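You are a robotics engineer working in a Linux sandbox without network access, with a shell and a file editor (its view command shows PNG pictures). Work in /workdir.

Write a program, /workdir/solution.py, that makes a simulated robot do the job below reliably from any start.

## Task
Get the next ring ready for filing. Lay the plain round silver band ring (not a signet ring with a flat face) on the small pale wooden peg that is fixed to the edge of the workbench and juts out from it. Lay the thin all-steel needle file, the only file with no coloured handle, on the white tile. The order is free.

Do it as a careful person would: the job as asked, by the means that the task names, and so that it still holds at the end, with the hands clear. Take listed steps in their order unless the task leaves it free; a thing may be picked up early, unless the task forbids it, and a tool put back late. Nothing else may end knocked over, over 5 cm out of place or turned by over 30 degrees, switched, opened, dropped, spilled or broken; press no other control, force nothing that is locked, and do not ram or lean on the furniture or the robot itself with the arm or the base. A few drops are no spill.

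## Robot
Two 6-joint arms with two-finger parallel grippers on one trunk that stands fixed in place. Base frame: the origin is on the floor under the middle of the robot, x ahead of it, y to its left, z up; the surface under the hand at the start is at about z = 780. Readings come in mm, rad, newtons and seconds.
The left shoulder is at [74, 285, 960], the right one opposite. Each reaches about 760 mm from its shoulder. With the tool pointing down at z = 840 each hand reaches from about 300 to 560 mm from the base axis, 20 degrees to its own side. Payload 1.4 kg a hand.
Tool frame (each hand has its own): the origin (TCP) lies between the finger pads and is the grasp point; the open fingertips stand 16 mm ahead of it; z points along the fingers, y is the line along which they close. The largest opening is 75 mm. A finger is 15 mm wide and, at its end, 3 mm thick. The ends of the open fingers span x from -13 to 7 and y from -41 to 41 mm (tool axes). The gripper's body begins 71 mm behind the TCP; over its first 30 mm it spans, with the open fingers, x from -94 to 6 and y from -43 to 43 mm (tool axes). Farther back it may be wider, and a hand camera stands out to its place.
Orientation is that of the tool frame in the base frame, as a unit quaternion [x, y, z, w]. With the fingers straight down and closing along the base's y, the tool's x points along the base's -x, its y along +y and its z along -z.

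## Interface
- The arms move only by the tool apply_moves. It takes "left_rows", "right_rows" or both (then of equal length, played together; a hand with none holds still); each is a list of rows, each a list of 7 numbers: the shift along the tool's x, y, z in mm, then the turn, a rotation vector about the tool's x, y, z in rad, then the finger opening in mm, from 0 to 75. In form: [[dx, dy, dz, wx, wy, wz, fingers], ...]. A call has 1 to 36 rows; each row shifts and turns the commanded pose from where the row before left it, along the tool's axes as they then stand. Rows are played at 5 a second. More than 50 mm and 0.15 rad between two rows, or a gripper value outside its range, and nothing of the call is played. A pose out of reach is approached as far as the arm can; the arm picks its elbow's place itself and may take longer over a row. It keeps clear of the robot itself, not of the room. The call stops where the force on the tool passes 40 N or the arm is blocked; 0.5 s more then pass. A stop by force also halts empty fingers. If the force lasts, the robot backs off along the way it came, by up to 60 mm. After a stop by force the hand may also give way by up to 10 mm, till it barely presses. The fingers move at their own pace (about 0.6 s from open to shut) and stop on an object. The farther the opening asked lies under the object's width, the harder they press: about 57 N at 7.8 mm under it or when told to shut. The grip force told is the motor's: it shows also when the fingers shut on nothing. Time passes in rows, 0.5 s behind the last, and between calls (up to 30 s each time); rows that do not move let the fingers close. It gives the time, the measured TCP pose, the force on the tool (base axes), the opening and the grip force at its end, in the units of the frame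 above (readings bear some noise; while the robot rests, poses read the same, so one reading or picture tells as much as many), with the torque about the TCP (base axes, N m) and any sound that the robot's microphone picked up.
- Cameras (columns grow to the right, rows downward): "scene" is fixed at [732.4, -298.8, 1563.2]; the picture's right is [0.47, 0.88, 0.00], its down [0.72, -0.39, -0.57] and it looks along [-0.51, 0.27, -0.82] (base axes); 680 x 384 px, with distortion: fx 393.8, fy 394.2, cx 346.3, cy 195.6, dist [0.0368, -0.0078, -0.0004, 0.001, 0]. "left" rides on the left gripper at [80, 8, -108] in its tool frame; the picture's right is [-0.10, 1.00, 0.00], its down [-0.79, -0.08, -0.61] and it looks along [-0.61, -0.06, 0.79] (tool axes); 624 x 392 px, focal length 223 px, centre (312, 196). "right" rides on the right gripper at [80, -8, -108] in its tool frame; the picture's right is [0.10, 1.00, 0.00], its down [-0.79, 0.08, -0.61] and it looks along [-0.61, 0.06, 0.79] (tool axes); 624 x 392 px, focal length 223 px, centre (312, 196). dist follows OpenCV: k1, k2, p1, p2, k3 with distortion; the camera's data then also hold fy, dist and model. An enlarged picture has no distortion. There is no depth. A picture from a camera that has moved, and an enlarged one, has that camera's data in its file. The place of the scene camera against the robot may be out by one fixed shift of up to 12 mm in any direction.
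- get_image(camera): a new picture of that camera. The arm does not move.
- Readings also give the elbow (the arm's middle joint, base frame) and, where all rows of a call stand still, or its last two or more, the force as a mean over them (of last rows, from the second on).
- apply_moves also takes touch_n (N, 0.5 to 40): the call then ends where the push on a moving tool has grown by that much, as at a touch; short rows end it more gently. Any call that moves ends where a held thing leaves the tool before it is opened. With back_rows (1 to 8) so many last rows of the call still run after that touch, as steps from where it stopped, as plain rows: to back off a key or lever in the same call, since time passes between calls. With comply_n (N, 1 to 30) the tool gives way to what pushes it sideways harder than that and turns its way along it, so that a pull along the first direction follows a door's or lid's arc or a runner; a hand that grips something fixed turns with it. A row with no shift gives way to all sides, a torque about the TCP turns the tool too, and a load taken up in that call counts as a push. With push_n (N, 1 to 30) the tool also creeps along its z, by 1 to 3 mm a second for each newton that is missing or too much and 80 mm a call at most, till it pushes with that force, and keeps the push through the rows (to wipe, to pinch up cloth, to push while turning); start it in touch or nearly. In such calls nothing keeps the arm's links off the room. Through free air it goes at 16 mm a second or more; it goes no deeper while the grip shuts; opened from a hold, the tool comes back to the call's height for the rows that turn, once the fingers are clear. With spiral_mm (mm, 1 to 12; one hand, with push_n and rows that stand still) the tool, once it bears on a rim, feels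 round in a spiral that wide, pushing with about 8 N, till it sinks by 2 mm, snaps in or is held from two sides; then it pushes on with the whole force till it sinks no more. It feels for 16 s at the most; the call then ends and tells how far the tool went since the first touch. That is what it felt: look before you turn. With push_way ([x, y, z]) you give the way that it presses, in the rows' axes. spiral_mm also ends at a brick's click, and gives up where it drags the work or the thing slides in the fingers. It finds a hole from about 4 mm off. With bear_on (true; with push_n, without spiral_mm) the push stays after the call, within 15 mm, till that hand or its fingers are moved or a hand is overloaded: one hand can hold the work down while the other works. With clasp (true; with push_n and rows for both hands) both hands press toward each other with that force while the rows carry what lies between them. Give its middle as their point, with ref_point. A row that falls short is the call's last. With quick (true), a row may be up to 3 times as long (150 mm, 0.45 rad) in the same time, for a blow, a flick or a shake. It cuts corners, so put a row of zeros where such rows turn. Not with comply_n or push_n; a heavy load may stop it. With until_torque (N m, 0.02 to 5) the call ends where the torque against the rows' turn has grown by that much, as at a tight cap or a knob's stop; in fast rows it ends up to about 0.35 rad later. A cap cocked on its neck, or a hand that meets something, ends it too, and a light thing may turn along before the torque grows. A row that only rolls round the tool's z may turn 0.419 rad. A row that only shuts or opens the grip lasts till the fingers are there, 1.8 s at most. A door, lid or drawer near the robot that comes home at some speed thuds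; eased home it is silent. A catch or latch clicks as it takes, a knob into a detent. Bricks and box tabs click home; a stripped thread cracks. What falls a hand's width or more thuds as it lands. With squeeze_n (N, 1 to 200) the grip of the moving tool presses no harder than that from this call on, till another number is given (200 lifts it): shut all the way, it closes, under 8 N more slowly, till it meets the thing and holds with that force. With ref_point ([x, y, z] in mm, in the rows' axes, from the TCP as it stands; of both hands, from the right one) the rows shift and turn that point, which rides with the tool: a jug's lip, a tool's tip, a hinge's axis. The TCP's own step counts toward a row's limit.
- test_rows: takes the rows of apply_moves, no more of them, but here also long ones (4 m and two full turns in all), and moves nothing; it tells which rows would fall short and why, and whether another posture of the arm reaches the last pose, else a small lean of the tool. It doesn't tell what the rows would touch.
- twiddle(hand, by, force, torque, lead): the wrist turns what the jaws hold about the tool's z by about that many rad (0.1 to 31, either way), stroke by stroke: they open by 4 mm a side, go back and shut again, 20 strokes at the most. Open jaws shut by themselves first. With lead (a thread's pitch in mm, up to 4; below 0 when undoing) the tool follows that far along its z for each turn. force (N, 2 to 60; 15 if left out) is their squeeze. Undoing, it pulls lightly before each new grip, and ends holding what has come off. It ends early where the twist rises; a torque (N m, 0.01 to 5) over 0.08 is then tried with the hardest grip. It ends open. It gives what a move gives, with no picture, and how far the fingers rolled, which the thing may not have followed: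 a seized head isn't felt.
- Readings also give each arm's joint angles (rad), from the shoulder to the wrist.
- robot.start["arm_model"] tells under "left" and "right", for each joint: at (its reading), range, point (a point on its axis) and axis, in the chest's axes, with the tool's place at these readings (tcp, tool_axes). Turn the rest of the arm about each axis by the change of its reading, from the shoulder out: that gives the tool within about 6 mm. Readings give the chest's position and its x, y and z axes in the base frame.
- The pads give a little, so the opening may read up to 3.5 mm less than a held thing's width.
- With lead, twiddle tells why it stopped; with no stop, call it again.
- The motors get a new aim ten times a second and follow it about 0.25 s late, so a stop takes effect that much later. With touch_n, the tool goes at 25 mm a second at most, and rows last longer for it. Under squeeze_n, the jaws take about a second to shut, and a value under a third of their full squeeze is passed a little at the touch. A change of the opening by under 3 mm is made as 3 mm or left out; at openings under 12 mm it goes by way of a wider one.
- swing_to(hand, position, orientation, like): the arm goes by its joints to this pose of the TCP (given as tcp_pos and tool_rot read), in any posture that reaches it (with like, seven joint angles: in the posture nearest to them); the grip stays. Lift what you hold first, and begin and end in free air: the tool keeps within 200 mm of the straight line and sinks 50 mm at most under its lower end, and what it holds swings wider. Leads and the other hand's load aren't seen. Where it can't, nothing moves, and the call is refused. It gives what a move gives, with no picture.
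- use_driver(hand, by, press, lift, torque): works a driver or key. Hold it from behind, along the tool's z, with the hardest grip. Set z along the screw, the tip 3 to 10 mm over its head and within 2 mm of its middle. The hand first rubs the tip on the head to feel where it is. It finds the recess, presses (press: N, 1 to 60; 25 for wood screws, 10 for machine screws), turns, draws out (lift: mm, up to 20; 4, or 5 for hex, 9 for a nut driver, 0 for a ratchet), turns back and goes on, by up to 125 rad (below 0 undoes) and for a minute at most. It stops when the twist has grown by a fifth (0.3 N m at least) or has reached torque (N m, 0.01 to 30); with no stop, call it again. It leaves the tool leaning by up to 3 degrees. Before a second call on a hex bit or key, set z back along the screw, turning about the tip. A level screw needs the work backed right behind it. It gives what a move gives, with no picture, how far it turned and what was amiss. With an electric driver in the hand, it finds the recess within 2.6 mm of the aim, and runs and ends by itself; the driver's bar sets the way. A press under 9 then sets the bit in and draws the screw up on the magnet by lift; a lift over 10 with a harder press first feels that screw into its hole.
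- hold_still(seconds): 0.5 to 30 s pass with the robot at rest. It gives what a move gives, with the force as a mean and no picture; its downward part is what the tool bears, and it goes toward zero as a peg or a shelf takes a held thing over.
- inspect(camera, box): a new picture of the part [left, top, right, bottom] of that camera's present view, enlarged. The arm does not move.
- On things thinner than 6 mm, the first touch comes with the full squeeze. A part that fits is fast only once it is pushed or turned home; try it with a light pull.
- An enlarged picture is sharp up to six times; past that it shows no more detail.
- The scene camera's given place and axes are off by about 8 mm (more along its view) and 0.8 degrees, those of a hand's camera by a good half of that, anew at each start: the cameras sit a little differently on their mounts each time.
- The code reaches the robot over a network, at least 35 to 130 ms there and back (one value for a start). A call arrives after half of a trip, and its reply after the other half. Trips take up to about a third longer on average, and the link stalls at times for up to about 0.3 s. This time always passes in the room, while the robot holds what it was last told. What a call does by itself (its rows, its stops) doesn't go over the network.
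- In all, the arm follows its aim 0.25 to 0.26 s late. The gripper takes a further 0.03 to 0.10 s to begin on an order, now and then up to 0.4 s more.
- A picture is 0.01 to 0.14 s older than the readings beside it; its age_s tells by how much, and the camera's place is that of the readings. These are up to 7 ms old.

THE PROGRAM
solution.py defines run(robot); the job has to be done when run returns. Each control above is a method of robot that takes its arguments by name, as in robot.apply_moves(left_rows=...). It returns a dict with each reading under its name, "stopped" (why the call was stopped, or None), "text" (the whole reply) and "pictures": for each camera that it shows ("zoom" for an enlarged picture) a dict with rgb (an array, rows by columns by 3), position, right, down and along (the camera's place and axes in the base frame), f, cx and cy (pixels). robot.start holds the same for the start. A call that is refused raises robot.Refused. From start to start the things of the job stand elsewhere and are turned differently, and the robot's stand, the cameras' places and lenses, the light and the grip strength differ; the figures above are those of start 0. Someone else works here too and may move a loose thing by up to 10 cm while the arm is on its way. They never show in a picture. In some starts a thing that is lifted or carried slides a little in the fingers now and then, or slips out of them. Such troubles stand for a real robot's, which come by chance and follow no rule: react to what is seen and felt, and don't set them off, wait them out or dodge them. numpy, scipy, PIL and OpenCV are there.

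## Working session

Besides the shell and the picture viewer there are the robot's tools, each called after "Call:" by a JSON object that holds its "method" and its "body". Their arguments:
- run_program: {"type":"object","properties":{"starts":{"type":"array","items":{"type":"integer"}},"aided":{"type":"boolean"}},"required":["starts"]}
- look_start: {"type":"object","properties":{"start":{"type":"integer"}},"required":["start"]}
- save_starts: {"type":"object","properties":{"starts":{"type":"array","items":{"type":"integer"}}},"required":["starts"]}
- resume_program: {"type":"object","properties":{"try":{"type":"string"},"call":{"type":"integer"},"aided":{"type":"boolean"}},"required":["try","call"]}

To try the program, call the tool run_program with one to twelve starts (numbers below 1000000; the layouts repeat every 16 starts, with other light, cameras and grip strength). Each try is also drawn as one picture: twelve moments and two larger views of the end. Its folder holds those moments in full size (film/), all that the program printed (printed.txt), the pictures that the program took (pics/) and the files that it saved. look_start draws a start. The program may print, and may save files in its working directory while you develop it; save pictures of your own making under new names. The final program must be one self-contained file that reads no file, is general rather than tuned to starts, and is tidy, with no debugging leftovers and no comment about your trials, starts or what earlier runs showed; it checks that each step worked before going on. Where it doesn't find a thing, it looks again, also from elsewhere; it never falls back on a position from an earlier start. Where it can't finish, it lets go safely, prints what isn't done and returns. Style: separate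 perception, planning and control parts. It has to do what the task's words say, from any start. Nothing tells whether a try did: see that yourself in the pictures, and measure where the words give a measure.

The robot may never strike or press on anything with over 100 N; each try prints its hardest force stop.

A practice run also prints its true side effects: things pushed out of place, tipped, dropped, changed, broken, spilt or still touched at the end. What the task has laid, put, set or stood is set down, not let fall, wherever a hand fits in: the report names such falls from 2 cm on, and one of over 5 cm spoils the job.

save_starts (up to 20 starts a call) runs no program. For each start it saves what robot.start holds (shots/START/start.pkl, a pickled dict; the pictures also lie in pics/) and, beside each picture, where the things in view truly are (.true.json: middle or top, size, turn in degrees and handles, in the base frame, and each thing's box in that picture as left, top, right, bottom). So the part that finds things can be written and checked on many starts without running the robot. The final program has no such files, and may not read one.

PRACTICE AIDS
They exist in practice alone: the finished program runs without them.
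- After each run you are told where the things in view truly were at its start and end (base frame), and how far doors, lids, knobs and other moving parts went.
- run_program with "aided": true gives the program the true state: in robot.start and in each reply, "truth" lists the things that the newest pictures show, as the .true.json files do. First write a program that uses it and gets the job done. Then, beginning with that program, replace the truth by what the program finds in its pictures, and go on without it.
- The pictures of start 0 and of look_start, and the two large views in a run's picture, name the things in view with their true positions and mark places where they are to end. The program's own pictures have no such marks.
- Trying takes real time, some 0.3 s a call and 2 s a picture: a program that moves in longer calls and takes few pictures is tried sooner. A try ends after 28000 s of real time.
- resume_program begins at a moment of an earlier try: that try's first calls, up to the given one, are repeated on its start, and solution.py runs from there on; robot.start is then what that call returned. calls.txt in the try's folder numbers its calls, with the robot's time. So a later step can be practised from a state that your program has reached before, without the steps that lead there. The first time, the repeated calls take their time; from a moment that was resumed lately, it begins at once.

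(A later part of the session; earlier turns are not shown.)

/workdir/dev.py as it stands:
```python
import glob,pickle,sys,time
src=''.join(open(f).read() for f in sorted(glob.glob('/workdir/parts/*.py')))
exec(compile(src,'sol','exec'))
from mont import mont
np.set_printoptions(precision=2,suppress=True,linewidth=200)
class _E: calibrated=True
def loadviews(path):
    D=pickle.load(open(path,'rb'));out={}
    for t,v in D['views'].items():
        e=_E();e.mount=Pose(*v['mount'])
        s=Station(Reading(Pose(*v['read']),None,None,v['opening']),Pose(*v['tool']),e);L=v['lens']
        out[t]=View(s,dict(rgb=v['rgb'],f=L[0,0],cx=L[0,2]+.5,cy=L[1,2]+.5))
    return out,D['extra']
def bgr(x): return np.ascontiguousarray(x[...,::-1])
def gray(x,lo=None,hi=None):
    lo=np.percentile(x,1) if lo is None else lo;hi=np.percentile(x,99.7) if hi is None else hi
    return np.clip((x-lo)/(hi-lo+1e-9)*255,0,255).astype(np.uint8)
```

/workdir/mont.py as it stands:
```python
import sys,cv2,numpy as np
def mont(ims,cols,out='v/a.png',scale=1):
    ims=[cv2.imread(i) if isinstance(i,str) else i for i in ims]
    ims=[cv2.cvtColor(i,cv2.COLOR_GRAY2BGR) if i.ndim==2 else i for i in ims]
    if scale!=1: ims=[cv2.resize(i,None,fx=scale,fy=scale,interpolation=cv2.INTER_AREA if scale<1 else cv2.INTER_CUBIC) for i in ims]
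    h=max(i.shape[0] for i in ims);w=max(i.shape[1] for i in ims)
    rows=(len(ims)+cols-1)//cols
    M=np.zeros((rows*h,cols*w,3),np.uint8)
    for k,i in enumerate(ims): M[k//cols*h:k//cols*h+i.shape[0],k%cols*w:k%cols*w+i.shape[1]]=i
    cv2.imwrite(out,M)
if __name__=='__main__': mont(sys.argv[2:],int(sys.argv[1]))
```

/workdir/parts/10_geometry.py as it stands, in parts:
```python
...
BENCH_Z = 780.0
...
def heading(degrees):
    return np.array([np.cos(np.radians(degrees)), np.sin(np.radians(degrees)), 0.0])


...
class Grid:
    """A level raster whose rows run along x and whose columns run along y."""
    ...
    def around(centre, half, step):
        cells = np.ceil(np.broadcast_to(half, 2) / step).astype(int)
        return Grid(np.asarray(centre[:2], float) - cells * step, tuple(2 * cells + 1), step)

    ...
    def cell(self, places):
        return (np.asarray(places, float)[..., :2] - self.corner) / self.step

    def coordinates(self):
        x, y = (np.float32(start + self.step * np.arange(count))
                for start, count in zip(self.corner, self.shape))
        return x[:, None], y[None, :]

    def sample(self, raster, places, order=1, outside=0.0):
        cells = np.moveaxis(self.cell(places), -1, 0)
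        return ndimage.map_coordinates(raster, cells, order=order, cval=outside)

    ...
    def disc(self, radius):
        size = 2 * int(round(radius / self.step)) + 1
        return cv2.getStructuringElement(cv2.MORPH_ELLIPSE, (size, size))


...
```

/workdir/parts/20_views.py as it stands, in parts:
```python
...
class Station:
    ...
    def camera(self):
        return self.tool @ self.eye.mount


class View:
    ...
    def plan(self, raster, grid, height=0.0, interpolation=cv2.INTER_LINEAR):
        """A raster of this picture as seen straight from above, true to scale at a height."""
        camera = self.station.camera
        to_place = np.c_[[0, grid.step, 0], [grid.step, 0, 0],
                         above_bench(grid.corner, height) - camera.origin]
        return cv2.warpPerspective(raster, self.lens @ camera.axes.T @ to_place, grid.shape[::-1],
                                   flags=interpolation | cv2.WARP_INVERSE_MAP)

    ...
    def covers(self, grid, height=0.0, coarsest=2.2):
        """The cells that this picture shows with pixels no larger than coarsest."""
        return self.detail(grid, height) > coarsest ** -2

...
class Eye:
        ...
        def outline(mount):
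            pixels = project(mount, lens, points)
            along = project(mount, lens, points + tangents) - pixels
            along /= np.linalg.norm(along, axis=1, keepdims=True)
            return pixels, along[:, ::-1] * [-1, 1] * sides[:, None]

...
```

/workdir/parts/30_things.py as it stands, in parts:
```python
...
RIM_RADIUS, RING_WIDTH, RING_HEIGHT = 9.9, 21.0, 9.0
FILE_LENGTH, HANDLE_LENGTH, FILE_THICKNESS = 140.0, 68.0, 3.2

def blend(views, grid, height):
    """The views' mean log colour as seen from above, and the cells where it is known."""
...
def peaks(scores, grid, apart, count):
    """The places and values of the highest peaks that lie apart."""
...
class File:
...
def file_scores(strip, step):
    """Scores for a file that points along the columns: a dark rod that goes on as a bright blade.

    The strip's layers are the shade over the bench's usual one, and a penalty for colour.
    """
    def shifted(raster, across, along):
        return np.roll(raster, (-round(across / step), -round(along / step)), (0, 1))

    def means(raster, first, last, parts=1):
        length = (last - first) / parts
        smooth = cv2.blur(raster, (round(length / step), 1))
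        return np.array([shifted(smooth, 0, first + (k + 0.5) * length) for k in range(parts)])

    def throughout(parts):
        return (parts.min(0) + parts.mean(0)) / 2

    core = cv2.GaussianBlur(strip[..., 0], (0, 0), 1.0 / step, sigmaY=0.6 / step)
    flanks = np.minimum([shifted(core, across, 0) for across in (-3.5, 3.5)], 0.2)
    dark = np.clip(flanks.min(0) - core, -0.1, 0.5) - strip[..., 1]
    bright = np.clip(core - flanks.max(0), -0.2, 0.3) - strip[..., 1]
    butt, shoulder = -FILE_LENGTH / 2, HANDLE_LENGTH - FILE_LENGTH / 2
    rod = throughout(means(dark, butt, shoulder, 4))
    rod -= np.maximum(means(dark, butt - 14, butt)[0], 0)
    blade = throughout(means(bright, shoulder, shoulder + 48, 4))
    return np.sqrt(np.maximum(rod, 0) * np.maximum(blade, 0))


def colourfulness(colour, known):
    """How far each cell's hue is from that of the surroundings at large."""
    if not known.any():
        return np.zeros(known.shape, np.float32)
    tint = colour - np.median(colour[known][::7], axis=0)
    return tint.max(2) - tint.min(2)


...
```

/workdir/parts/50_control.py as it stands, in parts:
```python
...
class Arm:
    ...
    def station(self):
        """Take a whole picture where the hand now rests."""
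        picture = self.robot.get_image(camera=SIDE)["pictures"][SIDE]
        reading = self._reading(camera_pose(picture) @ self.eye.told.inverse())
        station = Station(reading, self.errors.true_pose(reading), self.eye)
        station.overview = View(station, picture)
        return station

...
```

View /workdir/v/a.png

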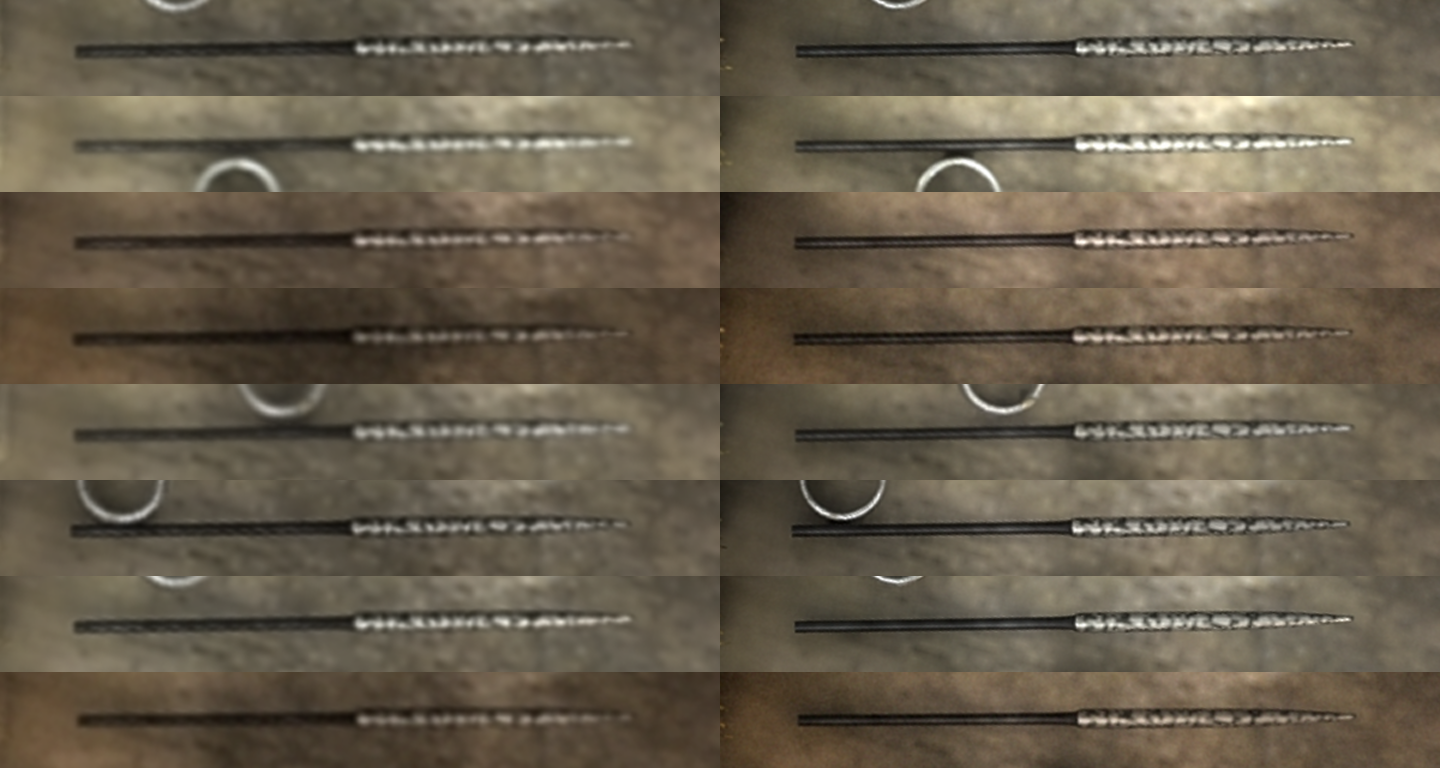

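```bash
cd /workdir; python3 - <<'E'
s=open('/workdir/parts/30_things.py').read()
s=s.replace('140.0, 68.0, 3.2','140.0, 70.0, 3.2')
a=s.index('    flanks = np.minimum([');b=s.index('    butt, shoulder')
s=s[:a]+'''    flanks = np.array([shifted(core, across, 0) for across in (-3.5, 3.5)])
    dark = np.clip(np.minimum(flanks.min(0), 0.2) - core, -0.1, 0.5) - strip[..., 1]
    ground = np.where(flanks.min(0) > WHITE, 0, flanks.max(0))
    bright = np.clip(core - ground, -0.2, 0.35) - strip[..., 1]
'''+s[b:]
s=s.replace('''FILE_THICKNESS = 140.0, 70.0, 3.2
''','''FILE_THICKNESS = 140.0, 70.0, 3.2
WHITE = 0.45
''')
s+='''def mismatch(views, grid, heights):
    """For each height, how badly the views agree that the cells lie at this height."""
    patterns = []
    for view in views:
        pixel = (view.station.camera.origin[2] - BENCH_Z) / view.lens[0, 0]

        def blur(raster, sigma):
            return cv2.GaussianBlur(raster, (0, 0), sigma / pixel)

        grain = blur(view.shade, 0.6) - blur(view.shade, 3.5)
        grain /= np.sqrt(blur(grain * grain, 2.0) + 0.02 ** 2)
        tint = view.colour[..., :2] - view.colour[..., 2:]
        patterns.append(np.dstack([grain, 3 * blur(np.dstack([tint, view.shade / 4]), 1.0)]))
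    costs = []
    for height in heights:
        plans = [(view.plan(pattern, grid, height), view.covers(grid, height))
                 for view, pattern in zip(views, patterns)]
        total, count = (np.full(grid.shape, start, np.float32) for start in (0.3, 0.5))
        for (first, in_first), (second, in_second) in itertools.combinations(plans, 2):
            squares, both = (first - second) ** 2, in_first & in_second
            hue = squares[..., 1] + squares[..., 2] + squares[..., 3]
            total += (np.minimum(squares[..., 0], 1) + 0.7 * np.minimum(hue, 1)) * both
            count += both
        costs.append(grid.blur(total / count, 1.0))
    return np.array(costs)


def smoothest_levels(costs, step_cost=0.3, jump_cost=0.8):
    """Semi-global matching: each cell's cheapest level, with a price on changes of level."""
    totals = np.zeros_like(costs)
    for axis, way in itertools.product((1, 2), (1, -1)):
        path = 0 * np.moveaxis(costs, axis, 0)[0]
        for cost, total in zip(*(np.moveaxis(a, axis, 0)[::way] for a in (costs, totals))):
            path -= path.min(0)
            entry = np.minimum(path, jump_cost)
            entry[1:] = np.minimum(entry[1:], path[:-1] + step_cost)
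            entry[:-1] = np.minimum(entry[:-1], path[1:] + step_cost)
            path = cost + entry
            total += path
    return totals.argmin(0)


@dataclass
class Relief:
    """How high things stand over the bench."""
    grid: Grid
    heights: np.ndarray


def find_relief(views, grid):
    levels = np.arange(0, 52, 2.0)
    costs = mismatch(views, grid, levels)
    costs[0] -= 0.05
    heights = levels[smoothest_levels(costs)].astype(np.float32)
    return Relief(grid, cv2.morphologyEx(heights, cv2.MORPH_OPEN, grid.disc(2.0)))


@dataclass
class Edge:
    """The bench's near edge, as x = offset + slope * y."""
    offset: float
    slope: float

    def inside(self, x, y):
        """How far in from the edge a place lies."""
        return x - self.offset - self.slope * y


def find_edge(views, grid):
    """The line behind which the views agree on the bench's level, and before which they don't."""
    cost = mismatch(views, grid, [0.0])[0]
    x, y = grid.coordinates()
    best = (-np.inf, None)
    for slope in np.arange(-0.2, 0.201, 0.01):
        places = np.stack(np.broadcast_arrays(x + slope * (y - y.mean()), y), axis=-1)
        profile = grid.sample(cost, places, outside=0.6).mean(1)
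        steps = -ndimage.gaussian_filter1d(profile, 4 / grid.step, order=1)
        edge = Edge(float(x[steps.argmax(), 0] - slope * y.mean()), slope)
        best = max(best, (steps.max(), edge), key=lambda pair: pair[0])
    return best[1]


@dataclass
class Top:
    """A level face: its outline, its height over the bench, and how clearly it shows."""
    outline: np.ndarray
    height: float
    score: float

    @property
    def place(self):
        moments = cv2.moments(self.outline.astype(np.float32))
        return np.array([moments["m10"], moments["m01"]]) / moments["m00"]

    @property
    def area(self):
        return cv2.contourArea(self.outline.astype(np.float32))

    def margin(self, place):
        """How far inside the outline a place lies."""
        return cv2.pointPolygonTest(self.outline.astype(np.float32), tuple(map(float, place)), True)


def pin_candidates(views, grid, edge, count=3):
    """Places and heights of narrow faces that jut out over the bench's edge."""
    levels = np.arange(2, 28, 2.0)
    costs = np.array([grid.blur(cost, 3.5) for cost in mismatch(views, grid, levels)])
    aside = round(22 / grid.step)
    scores = np.minimum(np.roll(costs, aside, 2), np.roll(costs, -aside, 2)) - costs
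    scores *= np.abs(edge.inside(*grid.coordinates()) + 7) < 5
    return [(place, levels[scores[(slice(None), *np.round(grid.cell(place)).astype(int))].argmax()],
             score) for place, score in peaks(scores.max(0), grid, 25, count)]


def trace_outline(views, centre, height, radii=np.arange(5, 30, 0.25), spokes=120):
    """The closed line round a centre along which all views show an edge at this height."""
    ways = np.array([heading(angle)[:2] for angle in np.arange(spokes) * 360 / spokes])
    places = centre + ways[:, None] * radii[:, None]
    grid = Grid.around(centre, radii[-1] + 2, radii[1] - radii[0])
    strengths = []
    for view in views:
        colour = grid.blur(view.plan(view.colour, grid, height), 0.4)
        slopes = np.sqrt(sum((slope ** 2).mean(2) for slope in np.gradient(colour, axis=(0, 1))))
        strengths.append(grid.sample(np.minimum(slopes / grid.step, 0.2), places))
    gain = (np.mean(strengths, axis=0) + np.min(strengths, axis=0)) / 2
    bend = 0.15 * np.log(radii / radii[:, None]) ** 2 * spokes / (2 * np.pi)
    total, sources = np.zeros(len(radii)), []
    for spoke in np.arange(3 * spokes) % spokes:
        sources.append((total - bend).argmax(1))
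        total = (total - bend).max(1) + gain[spoke]
    chosen = [total.argmax()]
    for source in sources[:0:-1]:
        chosen.append(source[chosen[-1]])
    lap = np.arange(spokes), np.array(chosen[::-1][spokes:2 * spokes])
    return Top(places[lap], height, float(gain[lap].mean()))


def level_of(views, top, heights):
    """The height at which the views agree best on a face."""
    grid = Grid.around(top.place, np.abs(top.outline - top.place).max(0) + 4, 0.5)
    face = np.zeros(grid.shape, np.uint8)
    cv2.fillPoly(face, [np.round(grid.cell(top.outline)[:, ::-1]).astype(np.int32)], 1)
    return float(heights[mismatch(views, grid, heights)[:, face > 0].mean(1).argmin()])


def measure_pin(views, place, height):
    for _ in range(2):
        pin = trace_outline(views, place, height)
        place, height = pin.place, level_of(views, pin, height + np.arange(-3, 3.1, 0.5))
    return trace_outline(views, place, height)


def find_tile(views, grid, height=6.0):
    """The widest face that is white from every side."""
    colour, known = blend(views, grid, height)
    if not known.any():
        return None
    shade = grid.blur(colour.mean(2), 1.0)
    white = known & (shade > np.median(shade[known]) + WHITE)
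    white &= colourfulness(colour, known) < 0.45
    white = cv2.morphologyEx(white.astype(np.uint8), cv2.MORPH_CLOSE, grid.disc(4))
    white = cv2.morphologyEx(ndimage.binary_fill_holes(white).astype(np.uint8), cv2.MORPH_OPEN,
                             grid.disc(8))
    tiles = []
    for contour in cv2.findContours(white, cv2.RETR_EXTERNAL, cv2.CHAIN_APPROX_SIMPLE)[0]:
        tile = Top(grid.place(contour[:, 0, ::-1]), height, 0.0)
        if 3000 < tile.area < 25000:
            tile.score = tile.margin(tile.place)
            tiles.append(tile)
    return max(tiles, key=lambda tile: tile.score, default=None)


'''
open('/workdir/parts/30_things.py','w').write(s)
E
cat > t12.py <<'E'
from dev import *
ims=[]
g=Grid.around((225,-150),(55,200),1.0)
for p in sorted(glob.glob('runs/00[57]*/views.pkl')):
    V,T=loadviews(p);vs=[V['v%d'%k] for k in range(5)];t0=time.time()
    e=find_edge(vs,g);c=pin_candidates(vs,g,e)
    zs=[V[t] for t in (['z0','z2','z4'] if 'z0' in V else ['z1','z4','hz0'])]
    pin=measure_pin(zs,*c[0][:2]);t1=time.time()
    allv=[v for t,v in V.items() if t[0]=='v']
    tile=find_tile(allv,Grid.around((430,-180),(280,380),1.0))
    print(p[5:15],'edge %.1f %.2f'%(e.offset-168*e.slope,e.slope),[(a,b,round(s,2)) for a,b,s in c],pin.place,pin.height,'%.0f %.3f'%(pin.area,pin.score),tile.place,tile.area,round(tile.score),'%.1f'%(t1-t0))
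    gg=Grid.around(pin.place,30,0.17);col,k=blend(zs,gg,pin.height);im=bgr(np.clip(np.exp(col)-12,0,255).astype(np.uint8))
    cv2.polylines(im,[np.round(gg.cell(pin.outline)[:,::-1]).astype(np.int32)],True,(0,255,0));cv2.circle(im,(177,177),int(10.5/.17),(0,0,255));ims.append(im)
mont(ims,4)
E
python3 t12.py| sed 's/array//g;s/np.float64//g'
```

```text
005_start0 edge 202.0 0.00 [(([ 194., -162.]), (12.0), 0.65), (([197., -81.]), (2.0), 0.23), (([199., -33.]), (8.0), 0.2)] [ 197.13 -167.11] 11.5 725 0.196 [578.24 -92.69] 6188.0 34 0.4
005_start1 edge 200.4 -0.02 [(([ 197., -161.]), (12.0), 0.6), (([ 189., -112.]), (2.0), 0.18), (([190.,  26.]), (24.0), 0.18)] [ 195.32 -164.57] 11.5 723 0.193 [577.25 -91.67] 6047.5 33 0.4
005_start3 edge 191.8 0.01 [(([ 189., -164.]), (12.0), 0.49), (([ 179., -329.]), (26.0), 0.41), (([ 190., -121.]), (4.0), 0.3)] [ 194.09 -169.07] 11.5 711 0.195 [573.93 -88.04] 6184.5 33 0.4
005_start5 edge 191.6 0.02 [(([ 188., -159.]), (12.0), 0.38), (([ 177., -329.]), (20.0), 0.23), (([192., -22.]), (2.0), 0.15)] [ 193.99 -164.27] 11.0 748 0.199 [576.38 -90.33] 6229.5 33 0.4
005_start6 edge 200.5 -0.03 [(([ 197., -169.]), (12.0), 0.63), (([ 191., -205.]), (6.0), 0.24), (([ 189., -128.]), (2.0), 0.2)] [ 196.58 -169.36] 12.0 725 0.198 [577.58 -90.82] 6195.5 33 0.4
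005_start7 edge 200.5 -0.03 [(([ 195., -164.]), (12.0), 0.63), (([ 200., -235.]), (18.0), 0.19), (([ 190., -200.]), (4.0), 0.18)] [ 196.2  -167.45] 12.0 714 0.196 [576.78 -90.27] 6183.0 33 0.4
007_start0 edge 196.3 0.04 [(([ 194., -163.]), (12.0), 0.7), (([191., -38.]), (6.0), 0.27), (([ 178., -329.]), (4.0), 0.21)] [ 197.06 -167.12] 11.5 729 0.199 [578.13 -92.33] 6129.5 33 0.4
007_start5 edge 198.5 -0.03 [(([ 187., -160.]), (12.0), 0.56), (([186., -23.]), (6.0), 0.25), (([193., -75.]), (2.0), 0.16)] [ 194.2  -164.53] 11.5 732 0.200 [574.47 -90.37] 6106.5 33 0.5
```

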